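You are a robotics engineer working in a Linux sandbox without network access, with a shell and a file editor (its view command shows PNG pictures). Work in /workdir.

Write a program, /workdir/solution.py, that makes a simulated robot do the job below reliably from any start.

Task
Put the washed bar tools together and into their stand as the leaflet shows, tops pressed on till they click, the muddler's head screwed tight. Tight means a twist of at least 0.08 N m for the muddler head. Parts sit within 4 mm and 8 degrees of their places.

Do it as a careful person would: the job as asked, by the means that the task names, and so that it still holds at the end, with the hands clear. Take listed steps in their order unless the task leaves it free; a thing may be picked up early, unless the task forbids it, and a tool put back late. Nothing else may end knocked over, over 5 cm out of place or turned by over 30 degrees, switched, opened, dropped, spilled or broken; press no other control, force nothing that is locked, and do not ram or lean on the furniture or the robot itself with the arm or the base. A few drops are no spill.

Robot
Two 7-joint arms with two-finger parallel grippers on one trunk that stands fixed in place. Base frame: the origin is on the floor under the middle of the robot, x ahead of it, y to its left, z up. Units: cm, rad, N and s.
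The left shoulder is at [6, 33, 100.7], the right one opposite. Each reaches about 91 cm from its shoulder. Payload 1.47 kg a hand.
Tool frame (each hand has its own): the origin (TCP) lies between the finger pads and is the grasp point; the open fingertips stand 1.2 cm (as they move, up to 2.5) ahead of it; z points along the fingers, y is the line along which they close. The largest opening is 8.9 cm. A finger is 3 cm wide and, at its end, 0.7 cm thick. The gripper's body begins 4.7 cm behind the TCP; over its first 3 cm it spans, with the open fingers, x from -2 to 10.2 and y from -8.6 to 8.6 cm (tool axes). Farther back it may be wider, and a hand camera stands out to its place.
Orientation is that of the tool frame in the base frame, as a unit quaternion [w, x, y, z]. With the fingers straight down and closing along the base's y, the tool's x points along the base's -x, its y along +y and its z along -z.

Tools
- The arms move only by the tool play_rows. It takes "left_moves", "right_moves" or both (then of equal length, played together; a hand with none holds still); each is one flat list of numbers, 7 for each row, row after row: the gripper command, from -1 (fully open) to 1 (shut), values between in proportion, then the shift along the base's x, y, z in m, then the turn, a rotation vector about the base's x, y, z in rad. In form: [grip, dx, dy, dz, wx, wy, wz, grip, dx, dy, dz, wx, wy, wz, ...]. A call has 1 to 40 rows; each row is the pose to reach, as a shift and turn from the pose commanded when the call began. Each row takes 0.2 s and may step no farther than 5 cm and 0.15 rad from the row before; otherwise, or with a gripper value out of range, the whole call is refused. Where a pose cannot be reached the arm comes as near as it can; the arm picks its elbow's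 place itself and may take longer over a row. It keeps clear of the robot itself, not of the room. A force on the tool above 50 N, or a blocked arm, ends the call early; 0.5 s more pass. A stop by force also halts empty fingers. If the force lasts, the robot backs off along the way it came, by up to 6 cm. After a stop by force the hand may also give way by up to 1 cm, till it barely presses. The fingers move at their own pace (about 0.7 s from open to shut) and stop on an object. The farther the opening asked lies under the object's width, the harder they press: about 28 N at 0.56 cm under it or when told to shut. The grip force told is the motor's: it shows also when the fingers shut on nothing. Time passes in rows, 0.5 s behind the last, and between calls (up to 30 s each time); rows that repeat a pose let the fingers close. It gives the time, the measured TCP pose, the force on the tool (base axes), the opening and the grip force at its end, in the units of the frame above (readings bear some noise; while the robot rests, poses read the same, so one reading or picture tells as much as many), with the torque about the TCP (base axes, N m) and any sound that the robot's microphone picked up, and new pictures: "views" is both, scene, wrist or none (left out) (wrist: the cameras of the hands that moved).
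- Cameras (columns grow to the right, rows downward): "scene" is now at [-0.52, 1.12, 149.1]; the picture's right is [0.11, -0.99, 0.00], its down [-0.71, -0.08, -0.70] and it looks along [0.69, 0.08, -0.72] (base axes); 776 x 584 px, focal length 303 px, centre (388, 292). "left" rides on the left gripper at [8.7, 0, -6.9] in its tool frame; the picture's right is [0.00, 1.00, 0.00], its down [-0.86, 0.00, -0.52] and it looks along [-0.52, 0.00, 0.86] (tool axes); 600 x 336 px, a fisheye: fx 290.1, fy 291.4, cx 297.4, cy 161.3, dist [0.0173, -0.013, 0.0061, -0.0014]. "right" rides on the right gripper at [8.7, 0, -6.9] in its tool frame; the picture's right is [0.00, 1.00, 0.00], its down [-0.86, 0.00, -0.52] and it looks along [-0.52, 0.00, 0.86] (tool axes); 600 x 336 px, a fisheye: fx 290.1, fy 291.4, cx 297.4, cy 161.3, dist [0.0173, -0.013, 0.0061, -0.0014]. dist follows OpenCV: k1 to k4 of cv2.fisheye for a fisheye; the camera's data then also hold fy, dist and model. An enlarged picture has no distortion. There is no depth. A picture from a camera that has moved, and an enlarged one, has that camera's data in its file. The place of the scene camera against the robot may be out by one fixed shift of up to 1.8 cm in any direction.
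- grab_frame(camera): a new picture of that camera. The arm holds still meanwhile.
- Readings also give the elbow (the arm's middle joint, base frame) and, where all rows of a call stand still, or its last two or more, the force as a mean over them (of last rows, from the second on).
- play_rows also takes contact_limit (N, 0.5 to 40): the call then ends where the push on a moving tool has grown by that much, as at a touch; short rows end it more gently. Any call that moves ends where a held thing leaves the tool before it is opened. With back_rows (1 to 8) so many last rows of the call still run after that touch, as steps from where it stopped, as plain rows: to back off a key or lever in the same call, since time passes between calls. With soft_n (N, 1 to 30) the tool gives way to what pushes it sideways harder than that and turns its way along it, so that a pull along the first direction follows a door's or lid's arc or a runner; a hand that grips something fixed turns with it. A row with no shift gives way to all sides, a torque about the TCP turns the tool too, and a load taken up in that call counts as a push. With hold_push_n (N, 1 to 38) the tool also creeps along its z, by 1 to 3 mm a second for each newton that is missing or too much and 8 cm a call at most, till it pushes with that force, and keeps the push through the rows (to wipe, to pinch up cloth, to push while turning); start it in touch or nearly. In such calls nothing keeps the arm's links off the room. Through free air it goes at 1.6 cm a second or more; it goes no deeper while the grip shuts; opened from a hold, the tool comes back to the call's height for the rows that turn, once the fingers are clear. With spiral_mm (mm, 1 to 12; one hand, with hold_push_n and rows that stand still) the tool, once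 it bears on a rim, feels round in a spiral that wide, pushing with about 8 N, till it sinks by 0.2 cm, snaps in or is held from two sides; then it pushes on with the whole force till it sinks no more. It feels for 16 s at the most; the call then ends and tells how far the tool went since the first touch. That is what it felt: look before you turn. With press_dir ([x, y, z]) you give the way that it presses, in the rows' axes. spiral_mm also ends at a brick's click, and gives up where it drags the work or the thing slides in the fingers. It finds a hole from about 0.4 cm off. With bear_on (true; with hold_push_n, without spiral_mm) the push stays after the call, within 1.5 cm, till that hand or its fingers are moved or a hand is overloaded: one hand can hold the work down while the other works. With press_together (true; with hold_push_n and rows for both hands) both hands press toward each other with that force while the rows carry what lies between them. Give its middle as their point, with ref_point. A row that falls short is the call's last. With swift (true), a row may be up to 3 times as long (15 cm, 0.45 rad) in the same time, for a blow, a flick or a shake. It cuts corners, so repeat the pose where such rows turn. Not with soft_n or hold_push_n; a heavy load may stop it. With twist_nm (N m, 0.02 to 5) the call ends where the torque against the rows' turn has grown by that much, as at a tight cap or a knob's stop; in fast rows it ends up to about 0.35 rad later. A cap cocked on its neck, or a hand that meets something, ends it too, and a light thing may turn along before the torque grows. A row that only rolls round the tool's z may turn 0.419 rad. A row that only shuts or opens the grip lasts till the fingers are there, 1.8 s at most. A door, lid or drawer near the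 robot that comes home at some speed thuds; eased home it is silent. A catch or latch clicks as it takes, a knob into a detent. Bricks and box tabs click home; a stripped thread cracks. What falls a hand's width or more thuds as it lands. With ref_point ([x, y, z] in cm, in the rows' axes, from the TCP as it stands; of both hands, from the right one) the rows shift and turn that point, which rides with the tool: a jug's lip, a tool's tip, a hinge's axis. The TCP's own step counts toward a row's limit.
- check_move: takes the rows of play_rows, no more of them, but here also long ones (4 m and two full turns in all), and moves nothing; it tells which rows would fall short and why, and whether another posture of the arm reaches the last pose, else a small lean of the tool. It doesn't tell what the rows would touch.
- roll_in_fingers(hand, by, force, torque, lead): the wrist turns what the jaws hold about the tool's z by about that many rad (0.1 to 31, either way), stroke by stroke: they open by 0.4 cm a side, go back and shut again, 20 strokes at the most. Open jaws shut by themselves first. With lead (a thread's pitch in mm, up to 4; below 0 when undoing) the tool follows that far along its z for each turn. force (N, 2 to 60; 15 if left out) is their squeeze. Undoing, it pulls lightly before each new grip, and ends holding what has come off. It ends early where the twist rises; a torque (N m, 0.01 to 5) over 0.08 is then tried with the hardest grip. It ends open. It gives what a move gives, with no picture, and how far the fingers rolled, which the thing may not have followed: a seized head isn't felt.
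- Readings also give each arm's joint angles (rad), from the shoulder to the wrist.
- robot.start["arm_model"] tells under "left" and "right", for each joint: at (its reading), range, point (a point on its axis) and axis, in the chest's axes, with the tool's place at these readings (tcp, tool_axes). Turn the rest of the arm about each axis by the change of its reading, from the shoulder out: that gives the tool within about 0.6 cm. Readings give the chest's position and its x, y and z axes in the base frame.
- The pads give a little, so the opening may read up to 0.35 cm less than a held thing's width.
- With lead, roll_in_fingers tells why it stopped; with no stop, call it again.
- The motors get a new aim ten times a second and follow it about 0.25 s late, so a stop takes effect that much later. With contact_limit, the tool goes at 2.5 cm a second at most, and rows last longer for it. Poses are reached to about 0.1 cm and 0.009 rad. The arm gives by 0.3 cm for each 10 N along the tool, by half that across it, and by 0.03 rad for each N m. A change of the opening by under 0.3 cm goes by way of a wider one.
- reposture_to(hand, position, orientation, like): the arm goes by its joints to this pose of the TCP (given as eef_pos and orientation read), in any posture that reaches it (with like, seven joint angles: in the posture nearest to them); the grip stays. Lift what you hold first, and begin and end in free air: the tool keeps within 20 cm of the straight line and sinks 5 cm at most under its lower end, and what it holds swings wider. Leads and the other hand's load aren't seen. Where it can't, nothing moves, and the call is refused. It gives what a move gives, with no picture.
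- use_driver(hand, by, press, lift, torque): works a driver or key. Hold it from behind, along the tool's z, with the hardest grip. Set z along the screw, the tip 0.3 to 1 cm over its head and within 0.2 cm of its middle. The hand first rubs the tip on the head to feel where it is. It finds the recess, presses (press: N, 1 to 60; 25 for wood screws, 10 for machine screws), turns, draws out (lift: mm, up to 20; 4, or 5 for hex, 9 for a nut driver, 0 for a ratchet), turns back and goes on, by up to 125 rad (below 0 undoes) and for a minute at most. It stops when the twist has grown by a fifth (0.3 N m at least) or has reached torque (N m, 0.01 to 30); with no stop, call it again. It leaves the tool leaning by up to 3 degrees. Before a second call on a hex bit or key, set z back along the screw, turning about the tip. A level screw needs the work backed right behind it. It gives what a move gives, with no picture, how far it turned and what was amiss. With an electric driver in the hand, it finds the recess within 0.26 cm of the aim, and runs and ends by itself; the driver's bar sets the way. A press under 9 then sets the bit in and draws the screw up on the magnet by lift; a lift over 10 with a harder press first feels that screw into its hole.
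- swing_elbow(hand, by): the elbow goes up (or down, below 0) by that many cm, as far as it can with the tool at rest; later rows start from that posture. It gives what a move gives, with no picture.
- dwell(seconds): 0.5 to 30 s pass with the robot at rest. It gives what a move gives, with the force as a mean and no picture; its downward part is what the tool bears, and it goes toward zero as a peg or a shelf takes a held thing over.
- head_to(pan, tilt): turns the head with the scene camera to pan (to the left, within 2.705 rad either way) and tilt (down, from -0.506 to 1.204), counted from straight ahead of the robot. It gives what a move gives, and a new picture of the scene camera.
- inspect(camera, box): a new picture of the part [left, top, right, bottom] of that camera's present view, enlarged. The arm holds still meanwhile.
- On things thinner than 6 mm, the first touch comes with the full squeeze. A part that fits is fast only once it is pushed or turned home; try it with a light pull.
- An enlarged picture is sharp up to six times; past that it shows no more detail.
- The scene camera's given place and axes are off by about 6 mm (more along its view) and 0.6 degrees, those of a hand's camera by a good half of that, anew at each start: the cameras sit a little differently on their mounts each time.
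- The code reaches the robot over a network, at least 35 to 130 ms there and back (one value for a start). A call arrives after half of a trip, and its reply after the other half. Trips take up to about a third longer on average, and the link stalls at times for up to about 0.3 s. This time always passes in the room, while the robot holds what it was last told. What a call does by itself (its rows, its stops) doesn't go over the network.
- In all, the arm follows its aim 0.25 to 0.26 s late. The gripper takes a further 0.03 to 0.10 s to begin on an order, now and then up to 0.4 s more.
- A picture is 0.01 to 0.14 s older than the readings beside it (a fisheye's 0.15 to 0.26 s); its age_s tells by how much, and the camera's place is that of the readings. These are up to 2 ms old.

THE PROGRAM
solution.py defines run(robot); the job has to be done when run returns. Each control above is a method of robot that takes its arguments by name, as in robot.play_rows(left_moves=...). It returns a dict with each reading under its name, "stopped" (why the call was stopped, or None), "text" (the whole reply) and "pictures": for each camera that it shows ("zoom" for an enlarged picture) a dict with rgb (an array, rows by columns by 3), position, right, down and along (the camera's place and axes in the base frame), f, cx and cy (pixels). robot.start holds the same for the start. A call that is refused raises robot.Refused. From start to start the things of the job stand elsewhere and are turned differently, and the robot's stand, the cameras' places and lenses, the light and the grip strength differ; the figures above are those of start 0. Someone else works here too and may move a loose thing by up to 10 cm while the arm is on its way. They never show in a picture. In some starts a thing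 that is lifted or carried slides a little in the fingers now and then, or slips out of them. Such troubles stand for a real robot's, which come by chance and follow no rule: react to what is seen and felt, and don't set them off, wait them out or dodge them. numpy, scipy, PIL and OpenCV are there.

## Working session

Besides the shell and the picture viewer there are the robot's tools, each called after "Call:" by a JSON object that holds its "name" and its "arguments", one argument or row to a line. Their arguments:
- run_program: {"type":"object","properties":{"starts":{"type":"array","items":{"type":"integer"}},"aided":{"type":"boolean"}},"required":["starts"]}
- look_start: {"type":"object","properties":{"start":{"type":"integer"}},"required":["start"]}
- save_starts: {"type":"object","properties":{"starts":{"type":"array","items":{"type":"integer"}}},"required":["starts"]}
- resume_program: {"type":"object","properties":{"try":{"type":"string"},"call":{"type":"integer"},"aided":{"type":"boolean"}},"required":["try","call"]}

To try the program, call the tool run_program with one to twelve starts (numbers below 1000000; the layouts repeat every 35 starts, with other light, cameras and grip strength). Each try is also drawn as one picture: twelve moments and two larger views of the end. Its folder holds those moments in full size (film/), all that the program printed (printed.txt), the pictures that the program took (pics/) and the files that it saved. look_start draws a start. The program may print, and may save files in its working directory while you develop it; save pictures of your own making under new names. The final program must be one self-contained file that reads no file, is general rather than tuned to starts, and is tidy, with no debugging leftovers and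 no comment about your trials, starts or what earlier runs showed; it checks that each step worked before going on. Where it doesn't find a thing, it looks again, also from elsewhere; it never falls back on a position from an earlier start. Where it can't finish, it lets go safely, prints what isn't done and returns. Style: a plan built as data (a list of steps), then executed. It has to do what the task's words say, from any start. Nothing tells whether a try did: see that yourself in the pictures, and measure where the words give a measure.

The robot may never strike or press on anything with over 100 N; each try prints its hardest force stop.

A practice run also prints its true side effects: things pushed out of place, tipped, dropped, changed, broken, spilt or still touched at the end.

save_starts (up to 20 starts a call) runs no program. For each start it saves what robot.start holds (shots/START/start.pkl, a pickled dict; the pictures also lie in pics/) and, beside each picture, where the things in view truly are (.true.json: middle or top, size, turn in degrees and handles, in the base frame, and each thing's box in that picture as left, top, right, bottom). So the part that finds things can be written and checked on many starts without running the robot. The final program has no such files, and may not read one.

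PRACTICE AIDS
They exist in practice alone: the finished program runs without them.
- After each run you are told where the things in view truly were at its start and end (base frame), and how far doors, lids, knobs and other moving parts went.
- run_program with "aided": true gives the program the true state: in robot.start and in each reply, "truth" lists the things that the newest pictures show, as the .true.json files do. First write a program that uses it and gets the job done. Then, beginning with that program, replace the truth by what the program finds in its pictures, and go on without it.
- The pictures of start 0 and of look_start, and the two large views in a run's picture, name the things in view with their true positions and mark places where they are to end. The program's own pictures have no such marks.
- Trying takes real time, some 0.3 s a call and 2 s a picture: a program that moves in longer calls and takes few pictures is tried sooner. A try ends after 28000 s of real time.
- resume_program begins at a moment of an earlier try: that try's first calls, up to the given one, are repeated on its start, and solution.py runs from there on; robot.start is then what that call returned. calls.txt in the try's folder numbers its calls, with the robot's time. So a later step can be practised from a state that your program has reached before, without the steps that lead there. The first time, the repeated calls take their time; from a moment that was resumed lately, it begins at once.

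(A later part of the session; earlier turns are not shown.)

```bash
cd /workdir; cat dev/src/p7_job.py
```

```text
# --------------------------------------------------------------------------
# Looking around
# --------------------------------------------------------------------------

SEARCHES = 2


class Lookout:
    """Finds the things, and finds them again when they have moved."""

    def __init__(self, eyes, world, planner):
        self.eyes, self.world, self.planner = eyes, world, planner
        self.frames, self.first_views = [], []

    def from_head(self):
        """Enlarged views of the two halves of the work area."""
        return [self.eyes.part('scene', frame) for frame in self.frames]

    def retire(self, hand):
        hand.rise(110)
        hand.swing(parked(hand), EASY_POSTURE)

    def from_above(self, hand, points):
        """Views straight down on each of the points."""
        views = []
        for point in points:
            R = attitude(hand.heading_to(point), 30)
            hand.move(Pose(point - R @ self.eyes.on_tool[hand.name].p, R).at_height(104))
            self.eyes.steady()
            views.append(self.eyes.whole(hand.name))
        return views

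    def sweep(self, hand):
        """Views of the hand's half of the work area."""
        tour = ((-11, 29), (7, 29), (7, 9), (-11, 9))
        return self.from_above(hand, [self.world.stand.pose.p + [x, hand.side * y, 0] for x, y in tour])

    def around_stand(self, hand):
        """Enlarged views of the stand from three sides."""
        views, stand = [], self.world.stand
        for aside, pitch in ((-35, 35), (0, 48), (35, 35)):
            hand.move(self.eyes.aim_at(hand, stand.middle + 2 * UP, hand.heading_to(stand.middle) + aside, pitch, 102))
            self.eyes.steady()
            views.append(self.eyes.part(hand.name, (150, 0, 450, 280)))
        return views

    def around_point(self, point, reach):
        """Enlarged views of a place from above and from the sides, taken by the nearest hand that can."""
        views, space = [], Space(self.world)
        for hand in sorted(self.world.hands, key=lambda hand: norm(point - hand.arm.shoulder)):
            for aside, pitch in ((0, 35), (-45, 55), (45, 55), (0, 62)):
                tool = self.eyes.aim_at(hand, point, hand.heading_to(point) + aside, pitch, 104)
                path = len(views) < 3 and self.planner.route(hand, hand.aim, hand.joints, tool, hand.gap, space)[0]
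                if path:
                    with contextlib.suppress(Blocked):
                        hand.move(*path)
                    self.eyes.steady()
                    views.append(self.eyes.zoom(hand.name, point + corners([-reach, -reach, -2], [reach, reach, 4])))
            if not is_parked(hand):
                self.retire(hand)
        return views

    def survey(self):
        """Find the stand, set the cameras right by it, and find everything else."""
        world, stand = self.world, self.world.stand
        for pan, tilt in ((0, 0.75), (0.3, 0.6), (-0.3, 0.9)):
            for camera in self.eyes.cameras.values():
                camera.mount = Pose()
            wide = self.eyes.turn_head(pan, tilt)
            stand.pose = world.find_block(stand, [wide], np.array([45, -25]), np.array([90, 25]))
            if not stand.pose:
                continue
            self.frames = [self.eyes.frame('scene', stand.pose.p + corners([-22, y, -4], [20, y + 50, 8]))
                           for y in (-4, -46)]
            halves, above, close = self.from_head(), [], []
            for hand in world.hands:
                above += self.sweep(hand)
                close += self.around_stand(hand)
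                self.retire(hand)
            calibrate(stand, close + halves)
            if min(likeness(stand.shape, stand.pose, [view]) for view in close + halves) > LIKELY:
                break
        else:
            raise Trouble('the stand is not in sight')
        for name in BYSTANDERS:
            low, high = (stand.pose.p[:2] + corner for corner in BYSTANDERS[name])
            world.assign(world.standing_guesses(world[name], [wide], low, high), [wide, *halves])
        rack = world.find_block(world.rack, halves, *world.area()) or world.find_block(world.rack, above, *world.area())
        if not rack:
            raise Trouble('the rack is not in sight')
        world.rack.pose = world.refit(world.rack, halves + above, rack).pose
        stand.anchor, world.rack.anchor, self.first_views = stand.pose, world.rack.pose, halves
        self.identify(halves + above)

    def identify(self, views):
        """Find the missing things in the views."""
        world = self.world
        head = [view for view in views if view.camera.name == 'scene']
        world.assign([(thing, goal.pose) for thing in world.missing() for goal in world.homes(thing)], views)
        for group in (head, [view for view in views if view not in head]):
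            world.assign([guess for thing in world.missing() if thing.name not in RACKED
                          for guess in world.standing_guesses(thing, group, *world.search_area(thing))], views)

    def hunt(self, thing, head):
        """Look closely wherever a part may have fallen, till it is found."""
        world, best, area = self.world, Fit(None, 0.45 if thing.searches else 0.6), self.world.area(6)
        for view, first in zip(head, self.first_views):
            view.novel = view.changes(first) & view.open_ground(*area) & first.open_ground(*area)
        for point, doubt in world.suspect_points(thing, head):
            close = self.around_point(point, thing.shape.bound + doubt)
            for view in close:
                view.novel = view.open_ground(*area, point[2])
            best = best_of([best, world.fit_fallen(thing, head, close, point)])
            if best.score > GOOD:
                break
        stayed = bool(best.pose) and not thing.astray and norm(best.pose.p - thing.last_pose.p) < 0.6
        thing.pose, thing.astray, thing.faint = best.pose, False, stayed

    def keep_track(self):
        """With both hands parked, check the whole scene, and search for what has gone."""
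        world, head = self.world, self.from_head()
        for block in (world.stand, world.rack):
            world.track_block(block, head)
        for thing in world.check(world.on_counter(), head):
            thing.lose()
        sought, views = [thing for thing in world.missing() if thing.searches < SEARCHES], list(head)
        for thing in [thing for thing in sought if thing.astray]:
            self.hunt(thing, head)
            thing.searches += 1
        self.identify(views)
        for thing in sought:
            if not thing.pose and thing.last_pose and thing.name not in BYSTANDERS:
                self.hunt(thing, head)
        for hand in world.hands:
            if not all(thing.pose for thing in sought):
                views += self.sweep(hand)
                self.retire(hand)
                self.identify(views)
        for thing in world.missing():
            thing.searches += 1
            if thing.name in BYSTANDERS:
                thing.pose, thing.faint = thing.last_pose, True

    def glance(self, hand):
        """Make sure that what the hand's camera shows of the counter is as it was."""
        self.eyes.steady()
        world = self.world
        near = [thing for thing in world.on_counter() if thing.name in LOOSE or norm(thing.middle - hand.pose.p) < 35]
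        gone = world.check([*near, world.stand, world.rack], [self.eyes.whole(hand.name)])
        for thing in gone:
            if thing.anchor:
                thing.faint = True
            else:
                thing.lose()
        if gone:
            raise Trouble('no longer in place: ' + ', '.join(thing.name for thing in gone))

    def close_ups(self, hand, points):
        """An enlarged view of the points from the hand, then one from the head, made to agree on the nearer block."""
        world = self.world
        block = min((world.stand, world.rack), key=lambda b: b.shape.solid.distance(b.pose.local(points)).min())
        near = block.shape.solid.distance(block.pose.local(points)).min() < 1
        self.eyes.steady()
        view = self.eyes.zoom(hand.name, points)
        if near:
            world.follow_block(block, view)
        yield view
        view = self.eyes.zoom('scene', points)
        if near:
            register(view, block, world.known(block))
        yield view

    def confirm(self, hand, thing):
        """Look closely at a thing that rests under the hand, and note just where it is."""
        views = []
        for view in self.close_ups(hand, np.vstack([thing.cloud(), around(thing.pose.p, 3)])):
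            views.append(view)
            found = self.world.refit(thing, views)
            if found.score > GOOD and not askew(thing.pose):
                break
        if found.score > LIKELY and self.world.reversed(thing, found.pose, views[:1]):
            thing.pose = end_for_end(thing.shape, found.pose)
            raise Trouble(f'the {thing.name} is the other way round')
        if found.score > DOUBTFUL:
            thing.pose = found.pose
        elif not thing.faint:
            thing.lose()
            raise Trouble(f'the {thing.name} is not where it was')

    def look_over(self):
        """Look at all that stands in the stand from two sides, and forget what is not there."""
        world, views = self.world, self.from_head()
        for hand in world.hands:
            hand.move(self.eyes.aim_at(hand, world.stand.middle + 6 * UP, hand.heading_to(world.stand.middle), 50, 112))
            self.eyes.steady()
            views.append(self.eyes.zoom(hand.name, np.vstack([world.stand.cloud(), world.stand.cloud() + 14 * UP])))
            self.retire(hand)
        for thing in world.check([world[name] for name in LOOSE + RACKED if world.in_place(world[name])], views):
            thing.lose()
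        if world.missing():
            for thing in world.missing():
                thing.searches = 0
            self.keep_track()


# --------------------------------------------------------------------------
# Handling the parts
# --------------------------------------------------------------------------

# Where to try a part's foot, from where the pictures put it.
TAPS = [(0, 0), (0, 0), *(about_z(angle)[:2, 0] * radius for radius in (0.17, 0.34)
                          for angle in (0, 180, 60, 240, 120, 300))]
SIGHT_HEIGHT, FREE_AIR = 2.4, 116.0
PRESS_FORCES = (14, 20, 26)
THREAD_PITCH = 0.15
FULL_THREAD = 1080
FIRM_TORQUE, LEAST_TORQUE = 0.15, 0.1


class Job:
    def __init__(self, robot):
        self.link = Link(robot)
        self.hands = [Hand(self.link, name) for name in ('left', 'right')]
        self.world = World(self.hands)
        self.eyes = Eyes(self.link, self.hands)
        self.planner = Planner(self.world)
        self.lookout = Lookout(self.eyes, self.world, self.planner)
        self.fastened, self.screwed = set(), 0

    def begin(self):
        for hand in self.hands:
            hand.swing(parked(hand), EASY_POSTURE)
        self.lookout.survey()

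    def other_arm(self, hand):
        other = self.hands[hand is self.hands[0]]
        return arm_clouds(other, other.pose, other.gap, other.joints)

    @contextlib.contextmanager
    def trying(self, way):
        """Remember a way on which the arm is blocked, so that another is planned next time."""
        try:
            yield
        except Blocked:
            self.planner.failed.append(way.tool)
            raise

    def reach(self, way, thing):
        """Bring the open hand from its parking place round a thing; returns how the grip had to shift."""
        hand, planned = way.hand, thing.pose
        path, posture = self.planner.approach(way, self.other_arm(hand))
        if not path:
            raise Blocked(f'there is no clear way to the {thing.name}')
        hand.swing(path[-1], posture)
        hand.move(*path[-2::-1], opening=way.opening)
        self.lookout.glance(hand)
        if hand.feel(way.hover.p - hand.aim.p, 4, 0.5):
            self.missed(thing, way.tool, 'the hand met something over it')
        self.lookout.confirm(hand, thing)
        self.lookout.glance(hand)
        pinch = planned.local(way.tool.apply([0, 0, 1.5]))[2] * UP
        shift = thing.pose.apply(pinch) - planned.apply(pinch)
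        if norm(shift) > max(0.3, way.room - 0.3) or thing.pose.axis @ planned.axis < 0.97:
            raise Trouble(f'the {thing.name} is not as it seemed from afar')
        hand.move(way.hover + shift)
        hand.way_out = way.hover + shift
        if not hand.feel(way.tool.p - way.hover.p, 4, 0.5):
            hand.trim(np.zeros(3), way.tool.p + shift, 0.08)
        elif norm(way.tool.p + shift - hand.pose.p) < 0.3 and askew(planned):
            hand.move(hand.aim + 0.1 * UP)
        else:
            self.missed(thing, way.tool, 'the fingers met something on their way to it')
        return shift

    def missed(self, thing, tool, why):
        """Give up a grip; the thing is then looked at anew."""
        self.planner.failed.append(tool)
        thing.lose(astray=True)
        raise Trouble(f'no grip on the {thing.name}: {why}')

    def close_on(self, hand, thing, width):
        hand.grip(0)
        if not width - 0.45 < hand.gap < width + 0.3 or hand.gap < 0.12:
            self.missed(thing, hand.aim, f'the fingers closed to {hand.gap} cm where it is {width} cm wide')

    def withdraw(self, hand):
        """Open the hand and draw it back from the part it was at."""
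        if hand.way_out:
            hand.load = None
            hand.grip(hand.free_opening)
            way_out, hand.way_out = hand.way_out, None
            hand.move(way_out)

    def park(self, hand):
        self.withdraw(hand)
        if not is_parked(hand):
            path, _ = self.planner.way_home(hand, hand.aim, hand.joints, hand.gap, self.other_arm(hand))
            if path:
                hand.move(*path)
            self.lookout.retire(hand)

    def touch_down(self, hand):
        """Bring the fingertips all but onto the surface, if that is near, so that they get round a thin part."""
        if Space(self.world).over_surfaces(hand.pose.apply(gripper(hand.gap).skin)).min() < 0.5:
            if hand.feel(-0.7 * UP, 3, 0.08):
                hand.move(hand.aim + 0.08 * UP)

    def fetch(self, thing, transfer):
        hand, lift, pose = transfer.pick.hand, self.world.sunk(thing) + LIFT, thing.pose
        hand.free_opening = transfer.pick.opening
        hand.origin = next((home for home in self.world.homes(thing) if norm(home.pose.p - pose.p) < 0.6),
                           Goal(None, pose.p, 0, pose.R))
        self.reach(transfer.pick, thing)
        if transfer.grip.width < 1.5 and askew(pose):
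            self.touch_down(hand)
        self.close_on(hand, thing, transfer.grip.width)
        hand.take(thing)
        self.fastened.discard(thing)
        if hand.feel(lift * UP, 10, 0.4):
            raise Trouble(f'the {thing.name} does not come free')
        hand.way_out = None

    def line_up(self, hand, goal, height, aside=(0, 0)):
        """Hold the load as it is to rest, but this high over the rim; returns how far it had to be moved."""
        part, place = hand.pose @ hand.hold, goal.pose
        R = turn(np.cross(part.axis, place.axis))
        if hand.load.shape.blade and goal.base:
            R = about_z(wrapped(place.yaw - Pose(R=R @ part.R).yaw, 180)) @ R
        foot = place.p + [*aside, goal.depth + height]
        hand.move(hand.aim.turned(R, part.p) + (foot - part.p))
        hand.trim(hand.hold.p, foot, 0.15 * min(height, 1))
        return max(norm(level(foot - part.p)), norm(rotvec(R)) * 5)

    def sight(self, hand, goal):
        """Look at the load and at where it is to go."""
        thing = hand.load
        points = [thing.cloud(), around(goal.pose.p + goal.depth * UP, 3)]
        points += [around(goal.host.pose.p + 3 * UP, 3)] if goal.host else []
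        views = list(self.lookout.close_ups(hand, np.vstack(points)))
        self.world.refit_load(hand, views)
        if self.world.reversed(thing, thing.pose, views[:1]) and goal is not hand.origin:
            origin = end_for_end(thing.shape, hand.origin.pose)
            hand.hold, hand.origin = end_for_end(thing.shape, hand.hold), Goal(None, origin.p, 0, origin.R)
            raise Trouble(f'the {thing.name} is the other way round')
        if goal.host:
            found = self.world.refit(goal.host, views, reaches=(0.15, 0.08, 0.05))
            if found.score > LIKELY:
                goal.host.pose = found.pose

    def short_of(self, hand, goal):
        return (hand.pose @ hand.hold).p[2] - goal.pose.p[2]

    def lower(self, hand, goal):
        """Let the load down till it meets something; True unless that was the rim, which then tells its height."""
        hand.feel(-(self.short_of(hand, goal) + 0.6) * UP, 3, 0.15)
        over_rim = self.short_of(hand, goal) - goal.depth
        if not goal.base or over_rim < -0.45:
            return True
        hand.hold = hand.pose.inverse() @ (hand.pose @ hand.hold + -max(0, over_rim) * UP)
        return False

    def seat(self, hand, goal):
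        """Push the load lightly home; True if it is so far in that it may be let go."""
        if goal.base and self.short_of(hand, goal) > 0.25:
            hand.feel(-(self.short_of(hand, goal) + 0.3) * UP, 7, 0.15)
        return self.short_of(hand, goal) < max(0.6, goal.depth / 2)

    def press(self, hand, goal):
        """Press the load down till it clicks; True if it did."""
        for force in PRESS_FORCES:
            if 'snap' not in self.link.sounds:
                hand.play([hand.aim] * 10, hold_push_n=force, press_dir=[0, 0, -1])
        hand.move(hand.aim + 0.03 * max(0, hand.reading('wrist_force')[2] - 2) * UP)
        return 'snap' in self.link.sounds and 'pop' not in self.link.sounds

    def bring_over(self, hand, goal, heading):
        """Carry the load to over its goal, and see how it sits in the fingers; returns the way to the goal."""
        for _ in range(5):
            way, path = self.planner.delivery(hand, goal, heading)
            if not path:
                hand.feel((FREE_AIR - hand.aim.p[2]) * UP, 4, 2)
                hand.swing(way.tool.at_height(FREE_AIR), way.posture)
                continue
            there = norm(path[-1].p - hand.aim.p) < 2 and norm(rotvec(path[-1].R @ hand.aim.R.T)) < 0.2
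            if not (there or hand.carry(*path)):
                self.world.refit_load(hand, list(self.lookout.close_ups(hand, hand.load.cloud())))
                continue
            self.line_up(hand, goal, SIGHT_HEIGHT)
            self.sight(hand, goal)
            if self.line_up(hand, goal, SIGHT_HEIGHT) < 0.35:
                return way
        raise Trouble(f'the {hand.load.name} does not line up with its place')

    def deliver(self, hand, goal, heading, clicks=False):
        """Carry the load to its goal, seat it and let go of it."""
        thing = hand.load
        for aside in TAPS:
            way = self.bring_over(hand, goal, heading)
            heading = bearing(way.tool.axis)
            self.line_up(hand, goal, 0.3, aside)
            self.link.sounds.clear()
            if self.lower(hand, goal) and (self.press if clicks else self.seat)(hand, goal):
                break
            hand.feel((goal.depth + SIGHT_HEIGHT - self.short_of(hand, goal)) * UP, 12, 0.3)
        else:
            raise Trouble(f'the {thing.name} does not go in')
        if clicks:
            self.fastened.add(thing)
        hand.free_opening, hand.way_out = way.opening, hand.aim + (way.hover.p - way.tool.p)
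        self.withdraw(hand)
        if goal.pose.tilt > 5:
            thing.lose(astray=True)
        else:
            thing.pose, thing.faint = Pose(goal.pose.p, about_z(thing.pose.yaw)), False
            self.lookout.confirm(hand, thing)

    def convey(self, thing, transfer, clicks=False):
        with self.trying(transfer.pick):
            self.fetch(thing, transfer)
        with self.trying(transfer.place):
            self.deliver(transfer.pick.hand, transfer.goal, bearing(transfer.place.tool.axis), clicks)

    def make_room(self, plan, *busy):
        """Make a plan with plan(ignored things), or None; loose parts that cramp it are moved aside first."""
        found = plan(())
        if least_room(found) >= FAIR:
            return found
        waiting = [thing for thing in self.world.known(*busy) if thing.name in LOOSE and thing.on_counter()]
        ideal = waiting and plan(waiting)
        if least_room(ideal) < least_room(found) + 0.3:
            return found
        sweep = [piece for way in ways_of(ideal) for piece in sweep_of(way)]
        moved = [self.set_aside(thing, sweep) for thing in waiting
                 if thing.pose and is_swept(thing.cloud(), sweep, AMPLE)]
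        if not all(thing.pose for thing in busy):
            raise Trouble(f'the {busy[0].name} is out of sight')
        return plan(()) if any(moved) else found

    def set_aside(self, thing, sweep):
        """Move a loose part out of an arm's sweep; False if there is no way to."""
        spots = list(itertools.islice(self.planner.free_spots(thing, sweep=sweep), 4))
        transfers = itertools.chain((self.planner.transfer(thing, spot) for spot in spots),
                                    (self.planner.rescue(thing, spot) for spot in spots[:1]))
        transfer = next(filter(None, transfers), None)
        if transfer:
            self.convey(thing, transfer)
            self.park(transfer.pick.hand)
            self.lookout.keep_track()
        return bool(transfer)

    def put(self, thing, clicks=False):
        """Bring a part to its place, or, if no one grip does that, a step nearer to it."""
        goal = self.world.goal(thing)
        transfer = (self.make_room(functools.partial(self.planner.transfer, thing, goal), thing)
                    or self.make_room(functools.partial(self.planner.rescue, thing, goal), thing))
        if not transfer:
            raise Stuck(f'no grip on the {thing.name} keeps clear of the other things')
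        self.convey(thing, transfer, clicks and transfer.goal is goal)

    def press_on(self, thing):
        self.put(thing, clicks=True)

    def twist(self, turner, holder, head):
        """The torque (N m) with which the turning hand tightens the head against the holding hand."""
        self.eyes.steady()
        torques = [hand.reading('torque') + np.cross(hand.pose.p - head.pose.p, hand.reading('wrist_force')) / 100
                   for hand in (turner, holder)]
        return (torques[0] - torques[1])[2] / 2

    def tighten(self, turner, holder, head):
        """Turn on by small steps; True once the twist is firm, or stays high enough while the fingers slip."""
        twists = []
        for _ in range(10):
            turner.play([turner.aim.turned(about_z(-angle), head.pose.p) for angle in (1, 2)])
            twists.append(self.twist(turner, holder, head))
            if twists[-1] >= FIRM_TORQUE:
                return True
        return min(np.median(twists[-6:]), twists[-1]) >= LEAST_TORQUE

    def screw(self, head):
        """Hold the handle with one hand, and turn its head with the other till it is tight."""
        if not self.world.in_place(head):
            return self.put(head)
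        handle, width = self.world.goal(head).host, 2 * head.shape.radius
        ways = self.make_room(functools.partial(self.planner.screwing, head, handle), head, handle)
        if not ways:
            raise Stuck('the two hands find no room at the muddler')
        hold, way = ways
        holder, turner = hold.hand, way.hand
        holder.free_opening, turner.free_opening = hold.opening, way.opening
        with self.trying(hold):
            self.reach(hold, handle)
        self.close_on(holder, handle, 2 * handle.shape.radius)
        with self.trying(way):
            start = way.tool + self.reach(way, head)
        arc = [start.turned(about_z(-angle), head.pose.p) + -angle / 360 * THREAD_PITCH * UP
               for angle in np.linspace(0, way.arc, int(way.arc / 7) + 2)]
        for _ in range(int(2 * FULL_THREAD / way.arc)):
            self.close_on(turner, head, width)
            stiff = turner.play(arc[1:], twist_nm=FIRM_TORQUE)
            if stiff and self.screwed > FULL_THREAD / 4 and self.tighten(turner, holder, head):
                self.fastened.add(head)
                head.pose = head.pose + -FULL_THREAD / 360 * THREAD_PITCH * UP
                return
            back = [pose for pose in arc[::-1] if wrapped(pose.yaw - turner.aim.yaw) > 0]
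            if stiff and self.screwed <= FULL_THREAD / 4:
                turner.play(back)  # It has started askew: undo this stroke.
                back = []
            self.screwed += way.arc
            turner.grip(width + 0.9)
            turner.play(back)
        raise Trouble('it does not get tight')

    def put_back(self, hand):
        if hand.load and not hand.way_out:
            self.deliver(hand, hand.origin, bearing(hand.pose.axis))

    def let_go(self, hand):
        """Let a load that has no place down on what is under it."""
        if hand.load and not hand.way_out:
            thing, hand.way_out = hand.load, hand.aim
            hand.feel((COUNTER - thing.cloud()[:, 2].min() - 0.5) * UP, 2, 0.3)
            hand.load = None
            thing.lose(astray=True)

    def tidy_up(self):
        """Put back whatever is still held, and park the hands."""
        for hand in sorted(self.hands, key=lambda hand: -hand.pose.p[2]):
            for action in (self.put_back, self.let_go, self.park):
                try:
                    action(hand)
                except Trouble as trouble:
                    print(trouble)
            self.park(hand)

    def safely(self, action, *arguments):
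        """Do something and tidy up, whatever comes of it; returns the trouble that it met, or None."""
        try:
            action(*arguments)
        except Exception as trouble:
            print(trouble)
            return trouble
        finally:
            self.tidy_up()
```

```bash
cd /workdir; cat dev/src/p6_planner.py; cat dev/src/p8_plan.py
```

```text
# --------------------------------------------------------------------------
# Planning grips and paths that touch nothing else
# --------------------------------------------------------------------------

# For each kind: heights of the fingers' lowest corner over its foot, and leans of the tool, best first.
GRIPS = {
    'body': ((5.5, 6.5, 7.6), (30, 20, 40)), 'top': ((3.85,), (25, 15, 35)), 'cap': ((0.5,), (25, 15, 35)),
    'bottle': ((7.7,), (30, 20, 40)), 'pourer': ((1.55,), (20, 28, 12, 36)), 'handle': ((9, 10.4), (30, 20, 40)),
    'head': ((0.7,), (22, 30, 14, 38)), 'reamer': ((7.3,), (30, 20, 40)), 'large thimble': ((4, 4.8), (30, 20, 40)),
    'small thimble': ((3.6,), (30, 20, 40)), 'pick': ((6.7, 5.9), (33, 25, 40, 17)),
    'stirrer': ((9.4, 8), (33, 25, 40)), 'julep': ((3.8,), (46, 54, 60)),
}
# Boxes in the stand's frame that are taken to be full of other things.
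BEYOND_WORK_AREA = Boxes([box([-23, 44, -5], [40, 99, 4]), box([-23, -99, -5], [40, -46, 4]),
                          box([17, -99, -5], [40, -39, 32]), box([31, -99, -5], [60, 99, 60])])
# Heights on the handle and leans of the tool for holding it while its head is screwed on.
HOLDS = ((7.6, 88), (8.4, 88), (6.8, 82))
ROOMY, AMPLE, FAIR, TIGHT, SNUG = 1.6, 1.2, 0.7, 0.45, 0.3
CRUISE = 97.0
LIFT, SLIDE = 3.0, 1.6
# For parts that are hard to get at: leans of the tool against the axis, and depths of the axis between the fingers.
ODD_PITCHES = (65, 55, 75, 45, 82, 90, 30, 15, 105, 120, 135)
ODD_DEPTHS = (1.7, 1.3, 0.9, 0.6, 0.4, 0.25, 0.12, 0, -0.15, -0.3)

Grip = namedtuple('Grip', 'tool width merit', defaults=[0])
Way = namedtuple('Way', 'hand tool hover opening posture room merit arc', defaults=[0])
Transfer = namedtuple('Transfer', 'grip pick place goal')


def corner_grip(shape, height, pitch):
    """A grip on the part's flanks, as the tool's pose in the part's frame and the width held."""
    R = attitude(0, pitch)
    span = height + np.linspace(0.1, min(4.5, 3 / np.sin(np.radians(pitch))), 20)
    width = round(2 * float(shape.radius_at(span).max()), 2)
    return Grip(Pose([-0.4, 0, height] - R @ [-FINGER_HALF_WIDTH, 0, fingertip(width)], R), width)


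def cross_grip(shape, height, pitch, depth):
    """A grip across the part, whose axis passes that deep between the fingers; its merit is the length pinched."""
    R, heights = attitude(0, pitch), np.arange(0.05, shape.z[-1], 0.1)
    x, _, z = Pose(height * UP + depth * R[:, 2], R).local(heights[:, None] * UP).T
    margins = np.minimum(FINGER_HALF_WIDTH - np.abs(x), np.minimum(-z, z + 4))
    radii = shape.radius_at(heights) * (margins > 0)
    width = round(2 * float(radii.max()), 2)
    pinched = np.clip(margins[radii > radii.max() - 0.1] / np.clip(width / 2, 0.3, 0.8), 0, 1).sum() / 10
    return Grip(Pose(height * UP - R @ [0, 0, fingertip(width) - depth], R), width, min(pinched, 1.5))


def from_side(grip, degrees):
    return grip._replace(tool=Pose(R=about_z(degrees)) @ grip.tool)


def grips(thing):
    """The usual grips on a thing, best first; for one with a blade, also from several sides."""
    plain = [corner_grip(thing.shape, height, pitch) for height, pitch in itertools.product(*GRIPS[thing.kind])]
    return [from_side(grip, side) for grip in plain for side in (fan(6, 11) if thing.shape.blade else [0])]


@functools.cache
def odd_grips(shape):
    """For each lean and height the grips across a part, deepest first, that hold it well and meet no wider part."""
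    flanks = np.vstack([shape.skin + 0.2 * UP, shape.skin - 0.2 * UP])
    heights = np.arange(0.25 * shape.length, shape.z[-1] + 1.6, max(0.4, shape.length / 13))
    families = [[cross_grip(shape, height, pitch, depth) for depth in ODD_DEPTHS]
                for pitch, height in itertools.product(ODD_PITCHES, heights)]
    return [[grip._replace(merit=grip.merit - 0.06 * norm(grip.tool.apply([0, 0, 1.5]) - shape.centre))
             for grip in family if grip.merit > 0.55
             and clearance(flanks, grip.tool, round(grip.width + 0.2, 1), 0.3) > 0] for family in families]


def underside(pose):
    """The side of a tilted part that faces down."""
    return bearing(-pose.R[2])


def lowest(tool, gap):
    return (gripper(gap).skin @ tool.R[2]).min() + tool.p[2]


def at_cruise(tool, gap):
    """The pose, lifted if need be till the gripper is above all loose things."""
    return tool + max(0, CRUISE - lowest(tool, gap)) * UP


def parked(hand):
    return Pose([38, hand.side * 48, 114], attitude(-hand.side * 10, 30))


def is_parked(hand):
    return norm(hand.aim.p - parked(hand).p) < 1


def clearance(points, tool, gap, limit=ROOMY):
    """The distance from the gripper to the nearest of the points, up to the limit."""
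    shape, (x, y, z) = gripper(gap), tool.R.T @ points.T - (tool.p @ tool.R)[:, None]
    low, high = shape.bounds[0] - limit, shape.bounds[1] + limit
    near = (z > low[2]) & (z < high[2]) & (y > low[1]) & (y < high[1]) & (x > low[0]) & (x < high[0])
    return shape.distance(np.c_[x[near], y[near], z[near]]).min(initial=limit)


def ways_of(plan):
    return [way for way in plan or () if isinstance(way, Way)]


def least_room(plan):
    return min((way.room for way in ways_of(plan)), default=0)


def sweep_of(way):
    """What the gripper and the arm pass through on a way, as (pose, boxes)."""
    tools = [way.tool, *polyline([way.tool, way.hover, at_cruise(way.hover, way.opening)], 1.5)]
    arm = way.hand.arm
    postures = arm.follow(way.posture, tools) or [way.posture]
    return [(tool, gripper(way.opening)) for tool in tools] + [(Pose(), arm.limbs(q)) for q in postures]


def is_swept(cloud, sweep, margin):
    return any(boxes.distance(pose.local(cloud)).min() < margin for pose, boxes in sweep)


def arm_clouds(hand, tool, gap, posture):
    return [tool.apply(gripper(gap).skin), hand.arm.limbs(posture).skin]


def ease(transfer):
    """How good an odd transfer is: a good pinch, room at both ends, and a tool that does not end up level."""
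    grip, pick, place, _ = transfer
    return grip.merit + pick.merit + min(pick.room, 0.8) + min(place.room, 0.8) - 2 * max(place.tool.axis[2], -0.45)


def paths_between(hand, start, goal, floor, low):
    """Paths from over start to over goal at rising heights, straight or round a bend, where low ones climb."""
    roll = np.diff([wrapped(pose.yaw + 180 - hand.heading_to(pose.p)) for pose in (start, goal)])[0]
    swing, across = rotvec(start.R.T @ about_z(-roll) @ goal.R), np.cross(UP, unit(level(goal.p - start.p)))

    def corner(a, b, share):
        return Pose(a.p + share * (b.p - a.p), about_z(share * roll) @ start.R @ turn(share * swing))

    for rise in range(int(123 - floor)):
        a, b = (pose.at_height(max(floor + rise, pose.p[2])) for pose in (start, goal))
        for pull in (0, 7, 14):
            yield [a, corner(a, b, 0.5) + [-pull, 0, 0], b] if pull or abs(roll) > 90 else [a, b]
        if low and rise in (0, 4, 8):
            for share, aside in itertools.product((0.25, 0.45, 0.6, 0.75), fan(4, 3)):
                bend = corner(a, b, share) + aside * across
                yield [a, bend.at_height(a.p[2]), bend.at_height(b.p[2]), b]


class Space:
    """Everything that a hand must keep clear of, and by how much; the fingers may come close to their part's host."""

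    def __init__(self, world, *ignored, host=None, extra=(), least=TIGHT):
        things = world.known(*ignored)
        self.stand, self.least = world.stand.pose, least
        self.host = host.cloud() if host else np.zeros((0, 3))
        self.blocks = [thing for thing in things if isinstance(thing.shape, Block)]
        clouds = [thing.cloud() for thing in things if thing not in self.blocks and thing is not host]
        clouds += [thing.pose.apply(thing.shape.skin + 2 * thing.shape.skin_normals)
                   for thing in things if thing.kind in ('carafe', 'kettle')]
        self.points = np.vstack([*clouds, *extra, np.zeros((1, 3))])
        self.tree = cKDTree(self.points)

    def over_surfaces(self, points):
        """How far each point is from the counter and the blocks."""
        return np.min([points[:, 2] - COUNTER,
                       *(block.shape.solid.distance(block.pose.local(points)) for block in self.blocks)], 0)

    def room(self, tool, gap, limit=ROOMY):
        """The gripper's clearance, up to the limit; the fingertips may all but touch a support."""
        shape = gripper(gap)
        skin = tool.apply(shape.skin)
        low = skin[:, 2] < COUNTER + 7
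        surfaces = self.over_surfaces(skin[low])
        surfaces[(shape.skin[low, 2] > -1) & (surfaces > 0.12)] += AMPLE
        beyond = BEYOND_WORK_AREA.distance(self.stand.local(skin[::9])) + TIGHT
        return min(clearance(self.points, tool, gap, limit), surfaces.min(initial=limit), beyond.min())

    def room_for_part(self, shape, pose, limit=ROOMY):
        return min(self.tree.query(pose.apply(shape.skin[::2]), distance_upper_bound=limit)[0].min(), limit)

    def room_for_arm(self, hand, posture):
        limbs = hand.arm.limbs(posture)
        over_counter = limbs.skin[self.stand.local(limbs.skin)[:, 0] > WORK_AREA[0][0] - 2]
        return min(limbs.distance(self.points[::3]).min(), over_counter[:, 2].min(initial=np.inf) - COUNTER)


class Planner:
    """Plans grips and paths; a pose of the tool at which a grip has failed is used again only for want of another."""

    def __init__(self, world):
        self.world, self.failed = world, []

    def posture(self, hand, tool):
        """An easy posture for a pose of the tool, or None."""
        seeds = [EASY_POSTURE + [-np.radians(hand.heading_to(tool.p)), 0, 0, 0, 0, 0, roll] for roll in (0, 2, -2)]
        if tool.axis[2] > -0.3:
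            seeds = [LEVEL_POSTURE * [hand.side, 1, hand.side, 1, hand.side, 1, hand.side]]
        elif tool.R[2, 0] > 0.15 and tool.axis[0] > 0:
            seeds = seeds[:1]
        for seed in seeds:
            q = hand.arm.solve(tool, seed, 30)
            if q is not None and hand.arm.easy(q):
                return q
        return None

    def way(self, hand, thing, pose, grip, space, lift):
        """The roomiest way for the hand to come to, or leave, a grip on the thing at this pose, or None."""
        tool = pose @ grip.tool
        room = min(space.room(tool + z * UP, grip.width) for z in np.linspace(0, lift, int(lift / 1.7) + 2))
        if any(norm(tool.p - other.p) < 0.6 and np.trace(tool.R.T @ other.R) > 2.95 for other in self.failed):
            room = min(room, TIGHT + 0.01)
        fits = room >= space.least and clearance(space.host, tool, grip.width, 0.3) > 0.12
        posture = self.posture(hand, tool) if fits else None
        if posture is None or space.room_for_arm(hand, posture) < 1:
            return None
        cloud, ahead = np.vstack([pose.apply(thing.shape.skin), space.host]), unit(level(tool.axis))
        back = (cloud @ ahead).min() - (tool.apply([FINGER_HALF_WIDTH, 0, 2.55]) @ ahead) - 1.2
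        exits = [UP * (cloud[:, 2].max() + 1.2 - lowest(tool, grip.width))] if tool.axis[2] < -0.3 else []
        if tool.axis @ ahead > 0.3:
            exits += [tool.axis * back / (tool.axis @ ahead), ahead * back]
        strain = 0.12 * (np.abs(posture - EASY_POSTURE)[[2, 4, 6]].sum() + 2 * max(0, 1.1 - posture[3]))
        strain += 0.3 * (abs(posture[5]) < 0.12)
        best = None
        for rank, (shift, slack) in enumerate(itertools.product(exits, (1.8, 1.2))):
            opening, hover, free = min(round(grip.width + slack, 2), FULL_GAP), tool + shift, room
            needed = max(space.least, best.merit + strain + 0.05 * rank if best else 0)
            for p in [tool, *polyline([tool, hover, hover + 3 * UP], 1.3)]:
                if free >= needed:
                    free = min(free, space.room(p, opening)) if clearance(cloud, p, opening, 0.3) >= 0.2 else 0
            if free >= needed and hand.arm.follow(posture, polyline([tool, hover, at_cruise(hover, opening) + UP], 3)):
                best = Way(hand, tool, hover, opening, posture, free, free - 0.05 * rank - strain)
        return best

    def best_way(self, hand, thing, pose, grip, space, lift, heading=None):
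        """The best way to a grip, or None; a round part may be taken from any side."""
        wanted = about_z(hand.heading_to(pose.p) if heading is None else heading) @ [1, 0, -3]
        natural = (underside(pose) if askew(pose) else bearing(wanted @ pose.R)) - bearing(grip.tool.axis)
        spins = [180 * round(natural / 180)] if thing.shape.blade else natural + np.array(fan(15, 6))
        poses = [spun(pose, spin) for spin in spins]
        bounds = [space.room(p @ grip.tool, min(round(grip.width + 1.2, 2), FULL_GAP)) for p in poses]
        best = None
        for bound, pose in sorted(zip(bounds, poses), key=lambda pair: -round(pair[0], 1)):
            if bound < space.least or (best and best.room > bound - 0.15):
                break
            way = self.way(hand, thing, pose, grip, space, lift)
            if way and (not best or way.merit > best.merit):
                best = way
        return best

    def space_around(self, thing, ignored):
        """The space in which a thing is to be picked up."""
        host = self.world.goal(thing).host
        on_host = host and host.pose and norm(level(thing.middle - host.middle)) < 2
        return Space(self.world, thing, *ignored, host=host if on_host else None)

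    def can_carry(self, thing, transfer, space):
        grip, pick, place, goal = transfer
        start, end = pick.tool + (self.world.sunk(thing) + LIFT) * UP, place.tool + (goal.depth + LIFT) * UP
        return self.route(pick.hand, start, pick.posture, end, grip.width, space, (thing.shape, grip.tool.inverse()))[0]

    def transfer(self, thing, goal, ignored=()):
        """The best hand, usual grip and ways to take a standing thing and bring it to the goal, or None."""
        if thing.pose.tilt > 15:
            return None
        here, there = self.space_around(thing, ignored), Space(self.world, thing, *ignored, host=goal.host)
        whole, lift = Space(self.world, thing, *ignored), self.world.sunk(thing) + LIFT
        best, best_merit, choice = None, -np.inf, grips(thing)
        hands = sorted(self.world.hands, key=lambda hand: -hand.side * (thing.pose.p[1] + goal.pose.p[1]))
        for (h, hand), (g, grip) in itertools.product(enumerate(hands), enumerate(choice)):
            place = self.best_way(hand, thing, goal.pose, grip, there, goal.depth + LIFT)
            pick = place and self.best_way(hand, thing, thing.pose, grip, here, lift)
            if not pick:
                continue
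            merit = min(pick.merit, place.merit) + 0.2 * (pick.merit + place.merit) - 0.2 * g / len(choice) - 0.05 * h
            if merit > best_merit and self.can_carry(thing, Transfer(grip, pick, place, goal), whole):
                best, best_merit = Transfer(grip, pick, place, goal), merit
                if min(pick.room, place.room) >= AMPLE:
                    break
        return best

    def odd_picks(self, thing, space):
        """For each hand, lean and height, a grip that it can get on a thing and the way to it."""
        pose, lift = thing.pose, self.world.sunk(thing) + LIFT
        sides = underside(pose) + np.array(fan(15, 3)) if askew(pose) else range(0, 360, 15)
        for family in odd_grips(thing.shape):
            options = []
            for side in sides:
                for grip in (from_side(grip, side) for grip in family):
                    room = space.room(pose @ grip.tool, min(round(grip.width + 1.2, 2), FULL_GAP))
                    if room >= TIGHT:
                        options.append((min(room, AMPLE) + grip.merit - abs((pose @ grip.tool).R[2, 1]), grip))
                    if room >= AMPLE:
                        break
            for hand in self.world.hands:
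                outward = 0.6 * unit(level(pose.p - hand.arm.shoulder)) @ pose.R
                ranked = sorted(options, key=lambda option: -option[0] - outward @ option[1].tool.axis)[:7]
                ways = ((grip, self.way(hand, thing, pose, grip, space, lift)) for _, grip in ranked)
                yield from itertools.islice(((grip, way) for grip, way in ways if way), 1)

    def stopovers(self, thing):
        """Places to set a part down so as to take it anew: seated, standing, about to tip upright, or lying."""
        shape = thing.shape
        if thing.name in RACKED:
            seat = self.world.rack_seat(thing)
            if not self.world.collides(thing, seat.pose) and norm(seat.pose.p - thing.pose.p) > 1:
                yield seat
        tilts = [0] * (thing.name in LOOSE) + [22] * bool(shape.length < 2.3 * shape.r[1]) + [90]
        for tilt in tilts:
            for heading in fan(50, 1) if tilt else [0]:
                R = about_z(heading) @ about_y(tilt)
                resting = Pose((shape.sag(R.T[2:])[0] + 0.2 * bool(tilt)) * UP - R @ shape.centre, R)
                yield from itertools.islice(self.free_spots(thing, resting), 3)

    def rescue(self, thing, goal, ignored=()):
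        """A transfer for a part that no usual grip gets, to its goal or else to a stopover, or None."""
        whole = Space(self.world, thing, *ignored)
        picks = list(self.odd_picks(thing, self.space_around(thing, ignored)))
        for end in itertools.chain([goal], self.stopovers(thing)) if picks else ():
            there, drop = Space(self.world, thing, *ignored, host=end.host), end.depth + LIFT
            transfers = [Transfer(grip, pick, self.best_way(pick.hand, thing, end.pose, grip, there, drop), end)
                         for grip, pick in picks]
            for transfer in sorted((t for t in transfers if t.place), key=lambda t: -ease(t))[:8]:
                if self.can_carry(thing, transfer, whole):
                    return transfer
        return None

    def delivery(self, hand, goal, heading):
        """The way to the goal for a load as it really sits in the fingers, and the path to above it, if it has one."""
        thing, grip, drop = hand.load, Grip(hand.hold.inverse(), hand.gap), goal.depth + LIFT
        space, whole, ways = Space(self.world, thing, host=goal.host, least=SNUG), Space(self.world, thing), []
        for way in filter(None, (self.best_way(hand, thing, goal.pose, grip, space, drop, heading + by)
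                                 for by in fan(30, 1))):
            path, _ = self.route(hand, hand.aim, hand.joints, way.tool + drop * UP, grip.width, whole,
                                 (thing.shape, hand.hold))
            if path:
                return way, path
            ways.append(way)
        if not ways:
            raise Blocked(f'the hand finds no room to set the {thing.name} down')
        return ways[0], None

    def free_spots(self, thing, resting=Pose(), sweep=()):
        """Places on the counter for a thing, well clear of all else and of an arm's sweep, best first."""
        space, (low, high), found = Space(self.world, thing), self.world.area(-4), []

        def drawback(xy):
            """How far a place is from the thing and from the robot, and how near the counter's edge."""
            near_edge = max(0, low[0] + max(thing.shape.length, 9) + 1 - xy[0])
            return norm(xy - thing.pose.p[:2]) + 1.5 * norm(xy * [1, 0.5]) + 4 * near_edge

        for xy in sorted(lattice(low, high, 2), key=drawback):
            pose = resting + [*xy, COUNTER]
            cloud = pose.apply(thing.shape.skin[::2])
            if (all(norm(xy - other) > 7 for other in found) and cloud[:, 0].min() > low[0]
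                    and space.room_for_part(thing.shape, pose, 4) >= 4
                    and all(block.shape.solid.distance(block.pose.local(cloud)).min() > 2.5 for block in space.blocks)
                    and not is_swept(cloud, sweep, 2.5)):
                found.append(xy)
                yield Goal(None, pose.p, 0, pose.R)

    def way_home(self, hand, start, posture, gap, extra=()):
        """A path for the empty hand up and back to where it can swing freely, and its posture there."""
        space = Space(self.world, extra=extra)
        for end in (parked(hand), Pose([self.world.stand.pose.p[0] - 14, hand.side * 28, 118], start.R)):
            path, last = self.route(hand, start, posture, end, gap, space)
            if path:
                return path, last
        return None, None

    def approach(self, way, extra=()):
        """The path from the start of a way back to where the hand can swing freely, and its posture there."""
        hand = way.hand
        return self.way_home(hand, way.hover, hand.arm.solve(way.hover, way.posture), way.opening, extra)

    def screwing(self, head, handle, ignored=()):
        """Ways for one hand to hold the handle from the front and for the other to turn the head, or None."""
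        best, best_merit = None, -np.inf
        space = Space(self.world, handle, head, *ignored)
        for holder, turner in itertools.permutations(self.world.hands):
            holds = [self.way(holder, handle, spun(handle.pose, heading - handle.pose.yaw),
                              cross_grip(handle.shape, height, pitch, 1.2), space, 0)
                     for (height, pitch), heading in itertools.product(HOLDS, fan(8, 4))]
            for hold in sorted(filter(None, holds), key=lambda way: -round(way.room, 1))[:6]:
                holding_arm = arm_clouds(holder, hold.tool, hold.opening, hold.posture)
                stroke = self.stroke(turner, head, Space(self.world, head, *ignored, host=handle, extra=holding_arm))
                merit = stroke and min(hold.room, stroke.room) + stroke.arc / 100
                if stroke and merit > best_merit and self.approach(hold)[0] and self.approach(stroke, holding_arm)[0]:
                    best, best_merit = (hold, stroke), merit
                if best_merit > AMPLE + 0.7:
                    return best
        return best

    def stroke(self, hand, head, space):
        """The longest clockwise turn of the head that there is room for, or None."""
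        best, best_merit = None, 0
        for grip in grips(head):
            start = None
            for heading in range(80, -81, -10):
                pose = spun(head.pose, heading - head.pose.yaw)
                tool = pose @ grip.tool
                free = min(space.room(tool + z * UP, grip.width + 1.2) for z in (0, -0.6))
                postures = start and free > 0.8 and hand.arm.follow(posture, [tool])
                if postures and angle < 90:
                    posture, angle, room = postures[-1], angle + 10, min(room, free)
                    if angle >= 40 and angle + 40 * room > best_merit:
                        best, best_merit = start._replace(room=room, arc=angle), angle + 40 * room
                else:
                    start = free > 0.8 and self.way(hand, head, pose, grip, space, 0)
                    posture, angle, room = start and start.posture, 0, free
        return best

    def route(self, hand, start, posture, goal, gap, space, load=None):
        """The corners of a clear path that the arm can follow, and its last posture.

        A load, given as its shape and its pose in the tool frame, is kept low, but has room to slide a little.
        """
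        def clear(tool):
            if not load:
                return space.room(tool, gap, 3) > 2.5
            shape, parts = load[0], [tool @ load[1] + -sag * UP for sag in (SLIDE, 0)]
            return (space.over_surfaces(parts[0].apply(shape.skin)).min() > 1.2 and space.room(tool, gap) > 1.5
                    and all(space.room_for_part(shape, part) > 1.2 for part in parts))

        def exposure(path):
            """How long, how high and how near the counter's edge the load travels."""
            points = np.array([pose.p for pose in (start, *path, goal)])
            middles = (points[1:] + points[:-1]) / 2
            near_edge = np.maximum(0, self.world.area()[0][0] + 12 - middles[:, 0])
            return norm(np.diff(points, axis=0)) @ (3 + middles[:, 2] - points[:, 2].min() + 0.3 * near_edge)

        if load:
            paths = sorted(paths_between(hand, start, goal, min(start.p[2], goal.p[2]), low=True), key=exposure)
        else:
            floor = CRUISE + max(pose.p[2] - lowest(pose, gap) for pose in (start, goal))
            paths = paths_between(hand, start, goal, min(floor, 112), low=False)
        clear_paths = (path for path in paths if all(map(clear, path)) and all(map(clear, polyline(path, 1.5))))
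        for path in itertools.islice(clear_paths, 12 if load else None):
            postures = hand.arm.follow(posture, polyline([start, *path, goal], 2.5))
            if postures and min(space.room_for_arm(hand, q) for q in postures[::3]) > 1:
                return [*path, goal], postures[-1]
        return None, None


# --------------------------------------------------------------------------
# The plan
# --------------------------------------------------------------------------

Step = namedtuple('Step', 'action part')
BACK_ROWS = [
    Step(Job.put, 'body'),
    Step(Job.press_on, 'top'),
    Step(Job.press_on, 'cap'),
    Step(Job.put, 'stirrer 2'),
    Step(Job.put, 'julep'),
    Step(Job.put, 'stirrer 1'),
    Step(Job.put, 'reamer'),
    Step(Job.put, 'handle'),
    Step(Job.put, 'bottle'),
    Step(Job.press_on, 'pourer'),
    Step(Job.put, 'head'),
    Step(Job.screw, 'head'),
]
FRONT_ROW = [
    Step(Job.put, 'large thimble'),
    Step(Job.put, 'small thimble'),
    Step(Job.put, 'pick 1'),
    Step(Job.put, 'pick 2'),
    Step(Job.put, 'pick 3'),
    Step(Job.put, 'pick 4'),
]
PLAN = BACK_ROWS + FRONT_ROW
# The front row bars the way to the muddler, so the back rows are checked and mended before it is begun.
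ROUNDS = (BACK_ROWS, PLAN, PLAN, PLAN)
ATTEMPTS = 6
PATIENCE = 4500  # s


def is_done(job, step):
    thing = job.world[step.part]
    return job.world.in_place(thing) and (step.action is Job.put or thing in job.fastened)


def is_ready(job, step):
    """Whether the step's part is in sight, and what it goes on is in place."""
    thing = job.world[step.part]
    host = job.world.goal(thing).host
    return thing.pose and (not host or job.world.in_place(host))


def attempt(job, step):
    """Try a step once, and look at what has come of it; False if there is no use in trying again for now."""
    if job.link.readings['t'] > PATIENCE:
        raise Trouble('the job takes too long')
    trouble = job.safely(step.action, job, job.world[step.part])
    job.safely(job.lookout.keep_track)
    return not isinstance(trouble, Stuck)


def run(robot):
    job = Job(robot)
    try:
        job.begin()
        for steps in ROUNDS:
            for step in steps:
                for _ in range(ATTEMPTS):
                    if is_done(job, step) or not is_ready(job, step) or not attempt(job, step):
                        break
            job.safely(job.lookout.look_over)
            if all(is_done(job, step) for step in PLAN):
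                break
    except Exception as trouble:
        print(f'stopped: {trouble}')
    undone = [f'{step.action.__name__} {step.part}' for step in PLAN if not is_done(job, step)]
    print('not done: ' + ', '.join(undone) if undone else 'all done')
```

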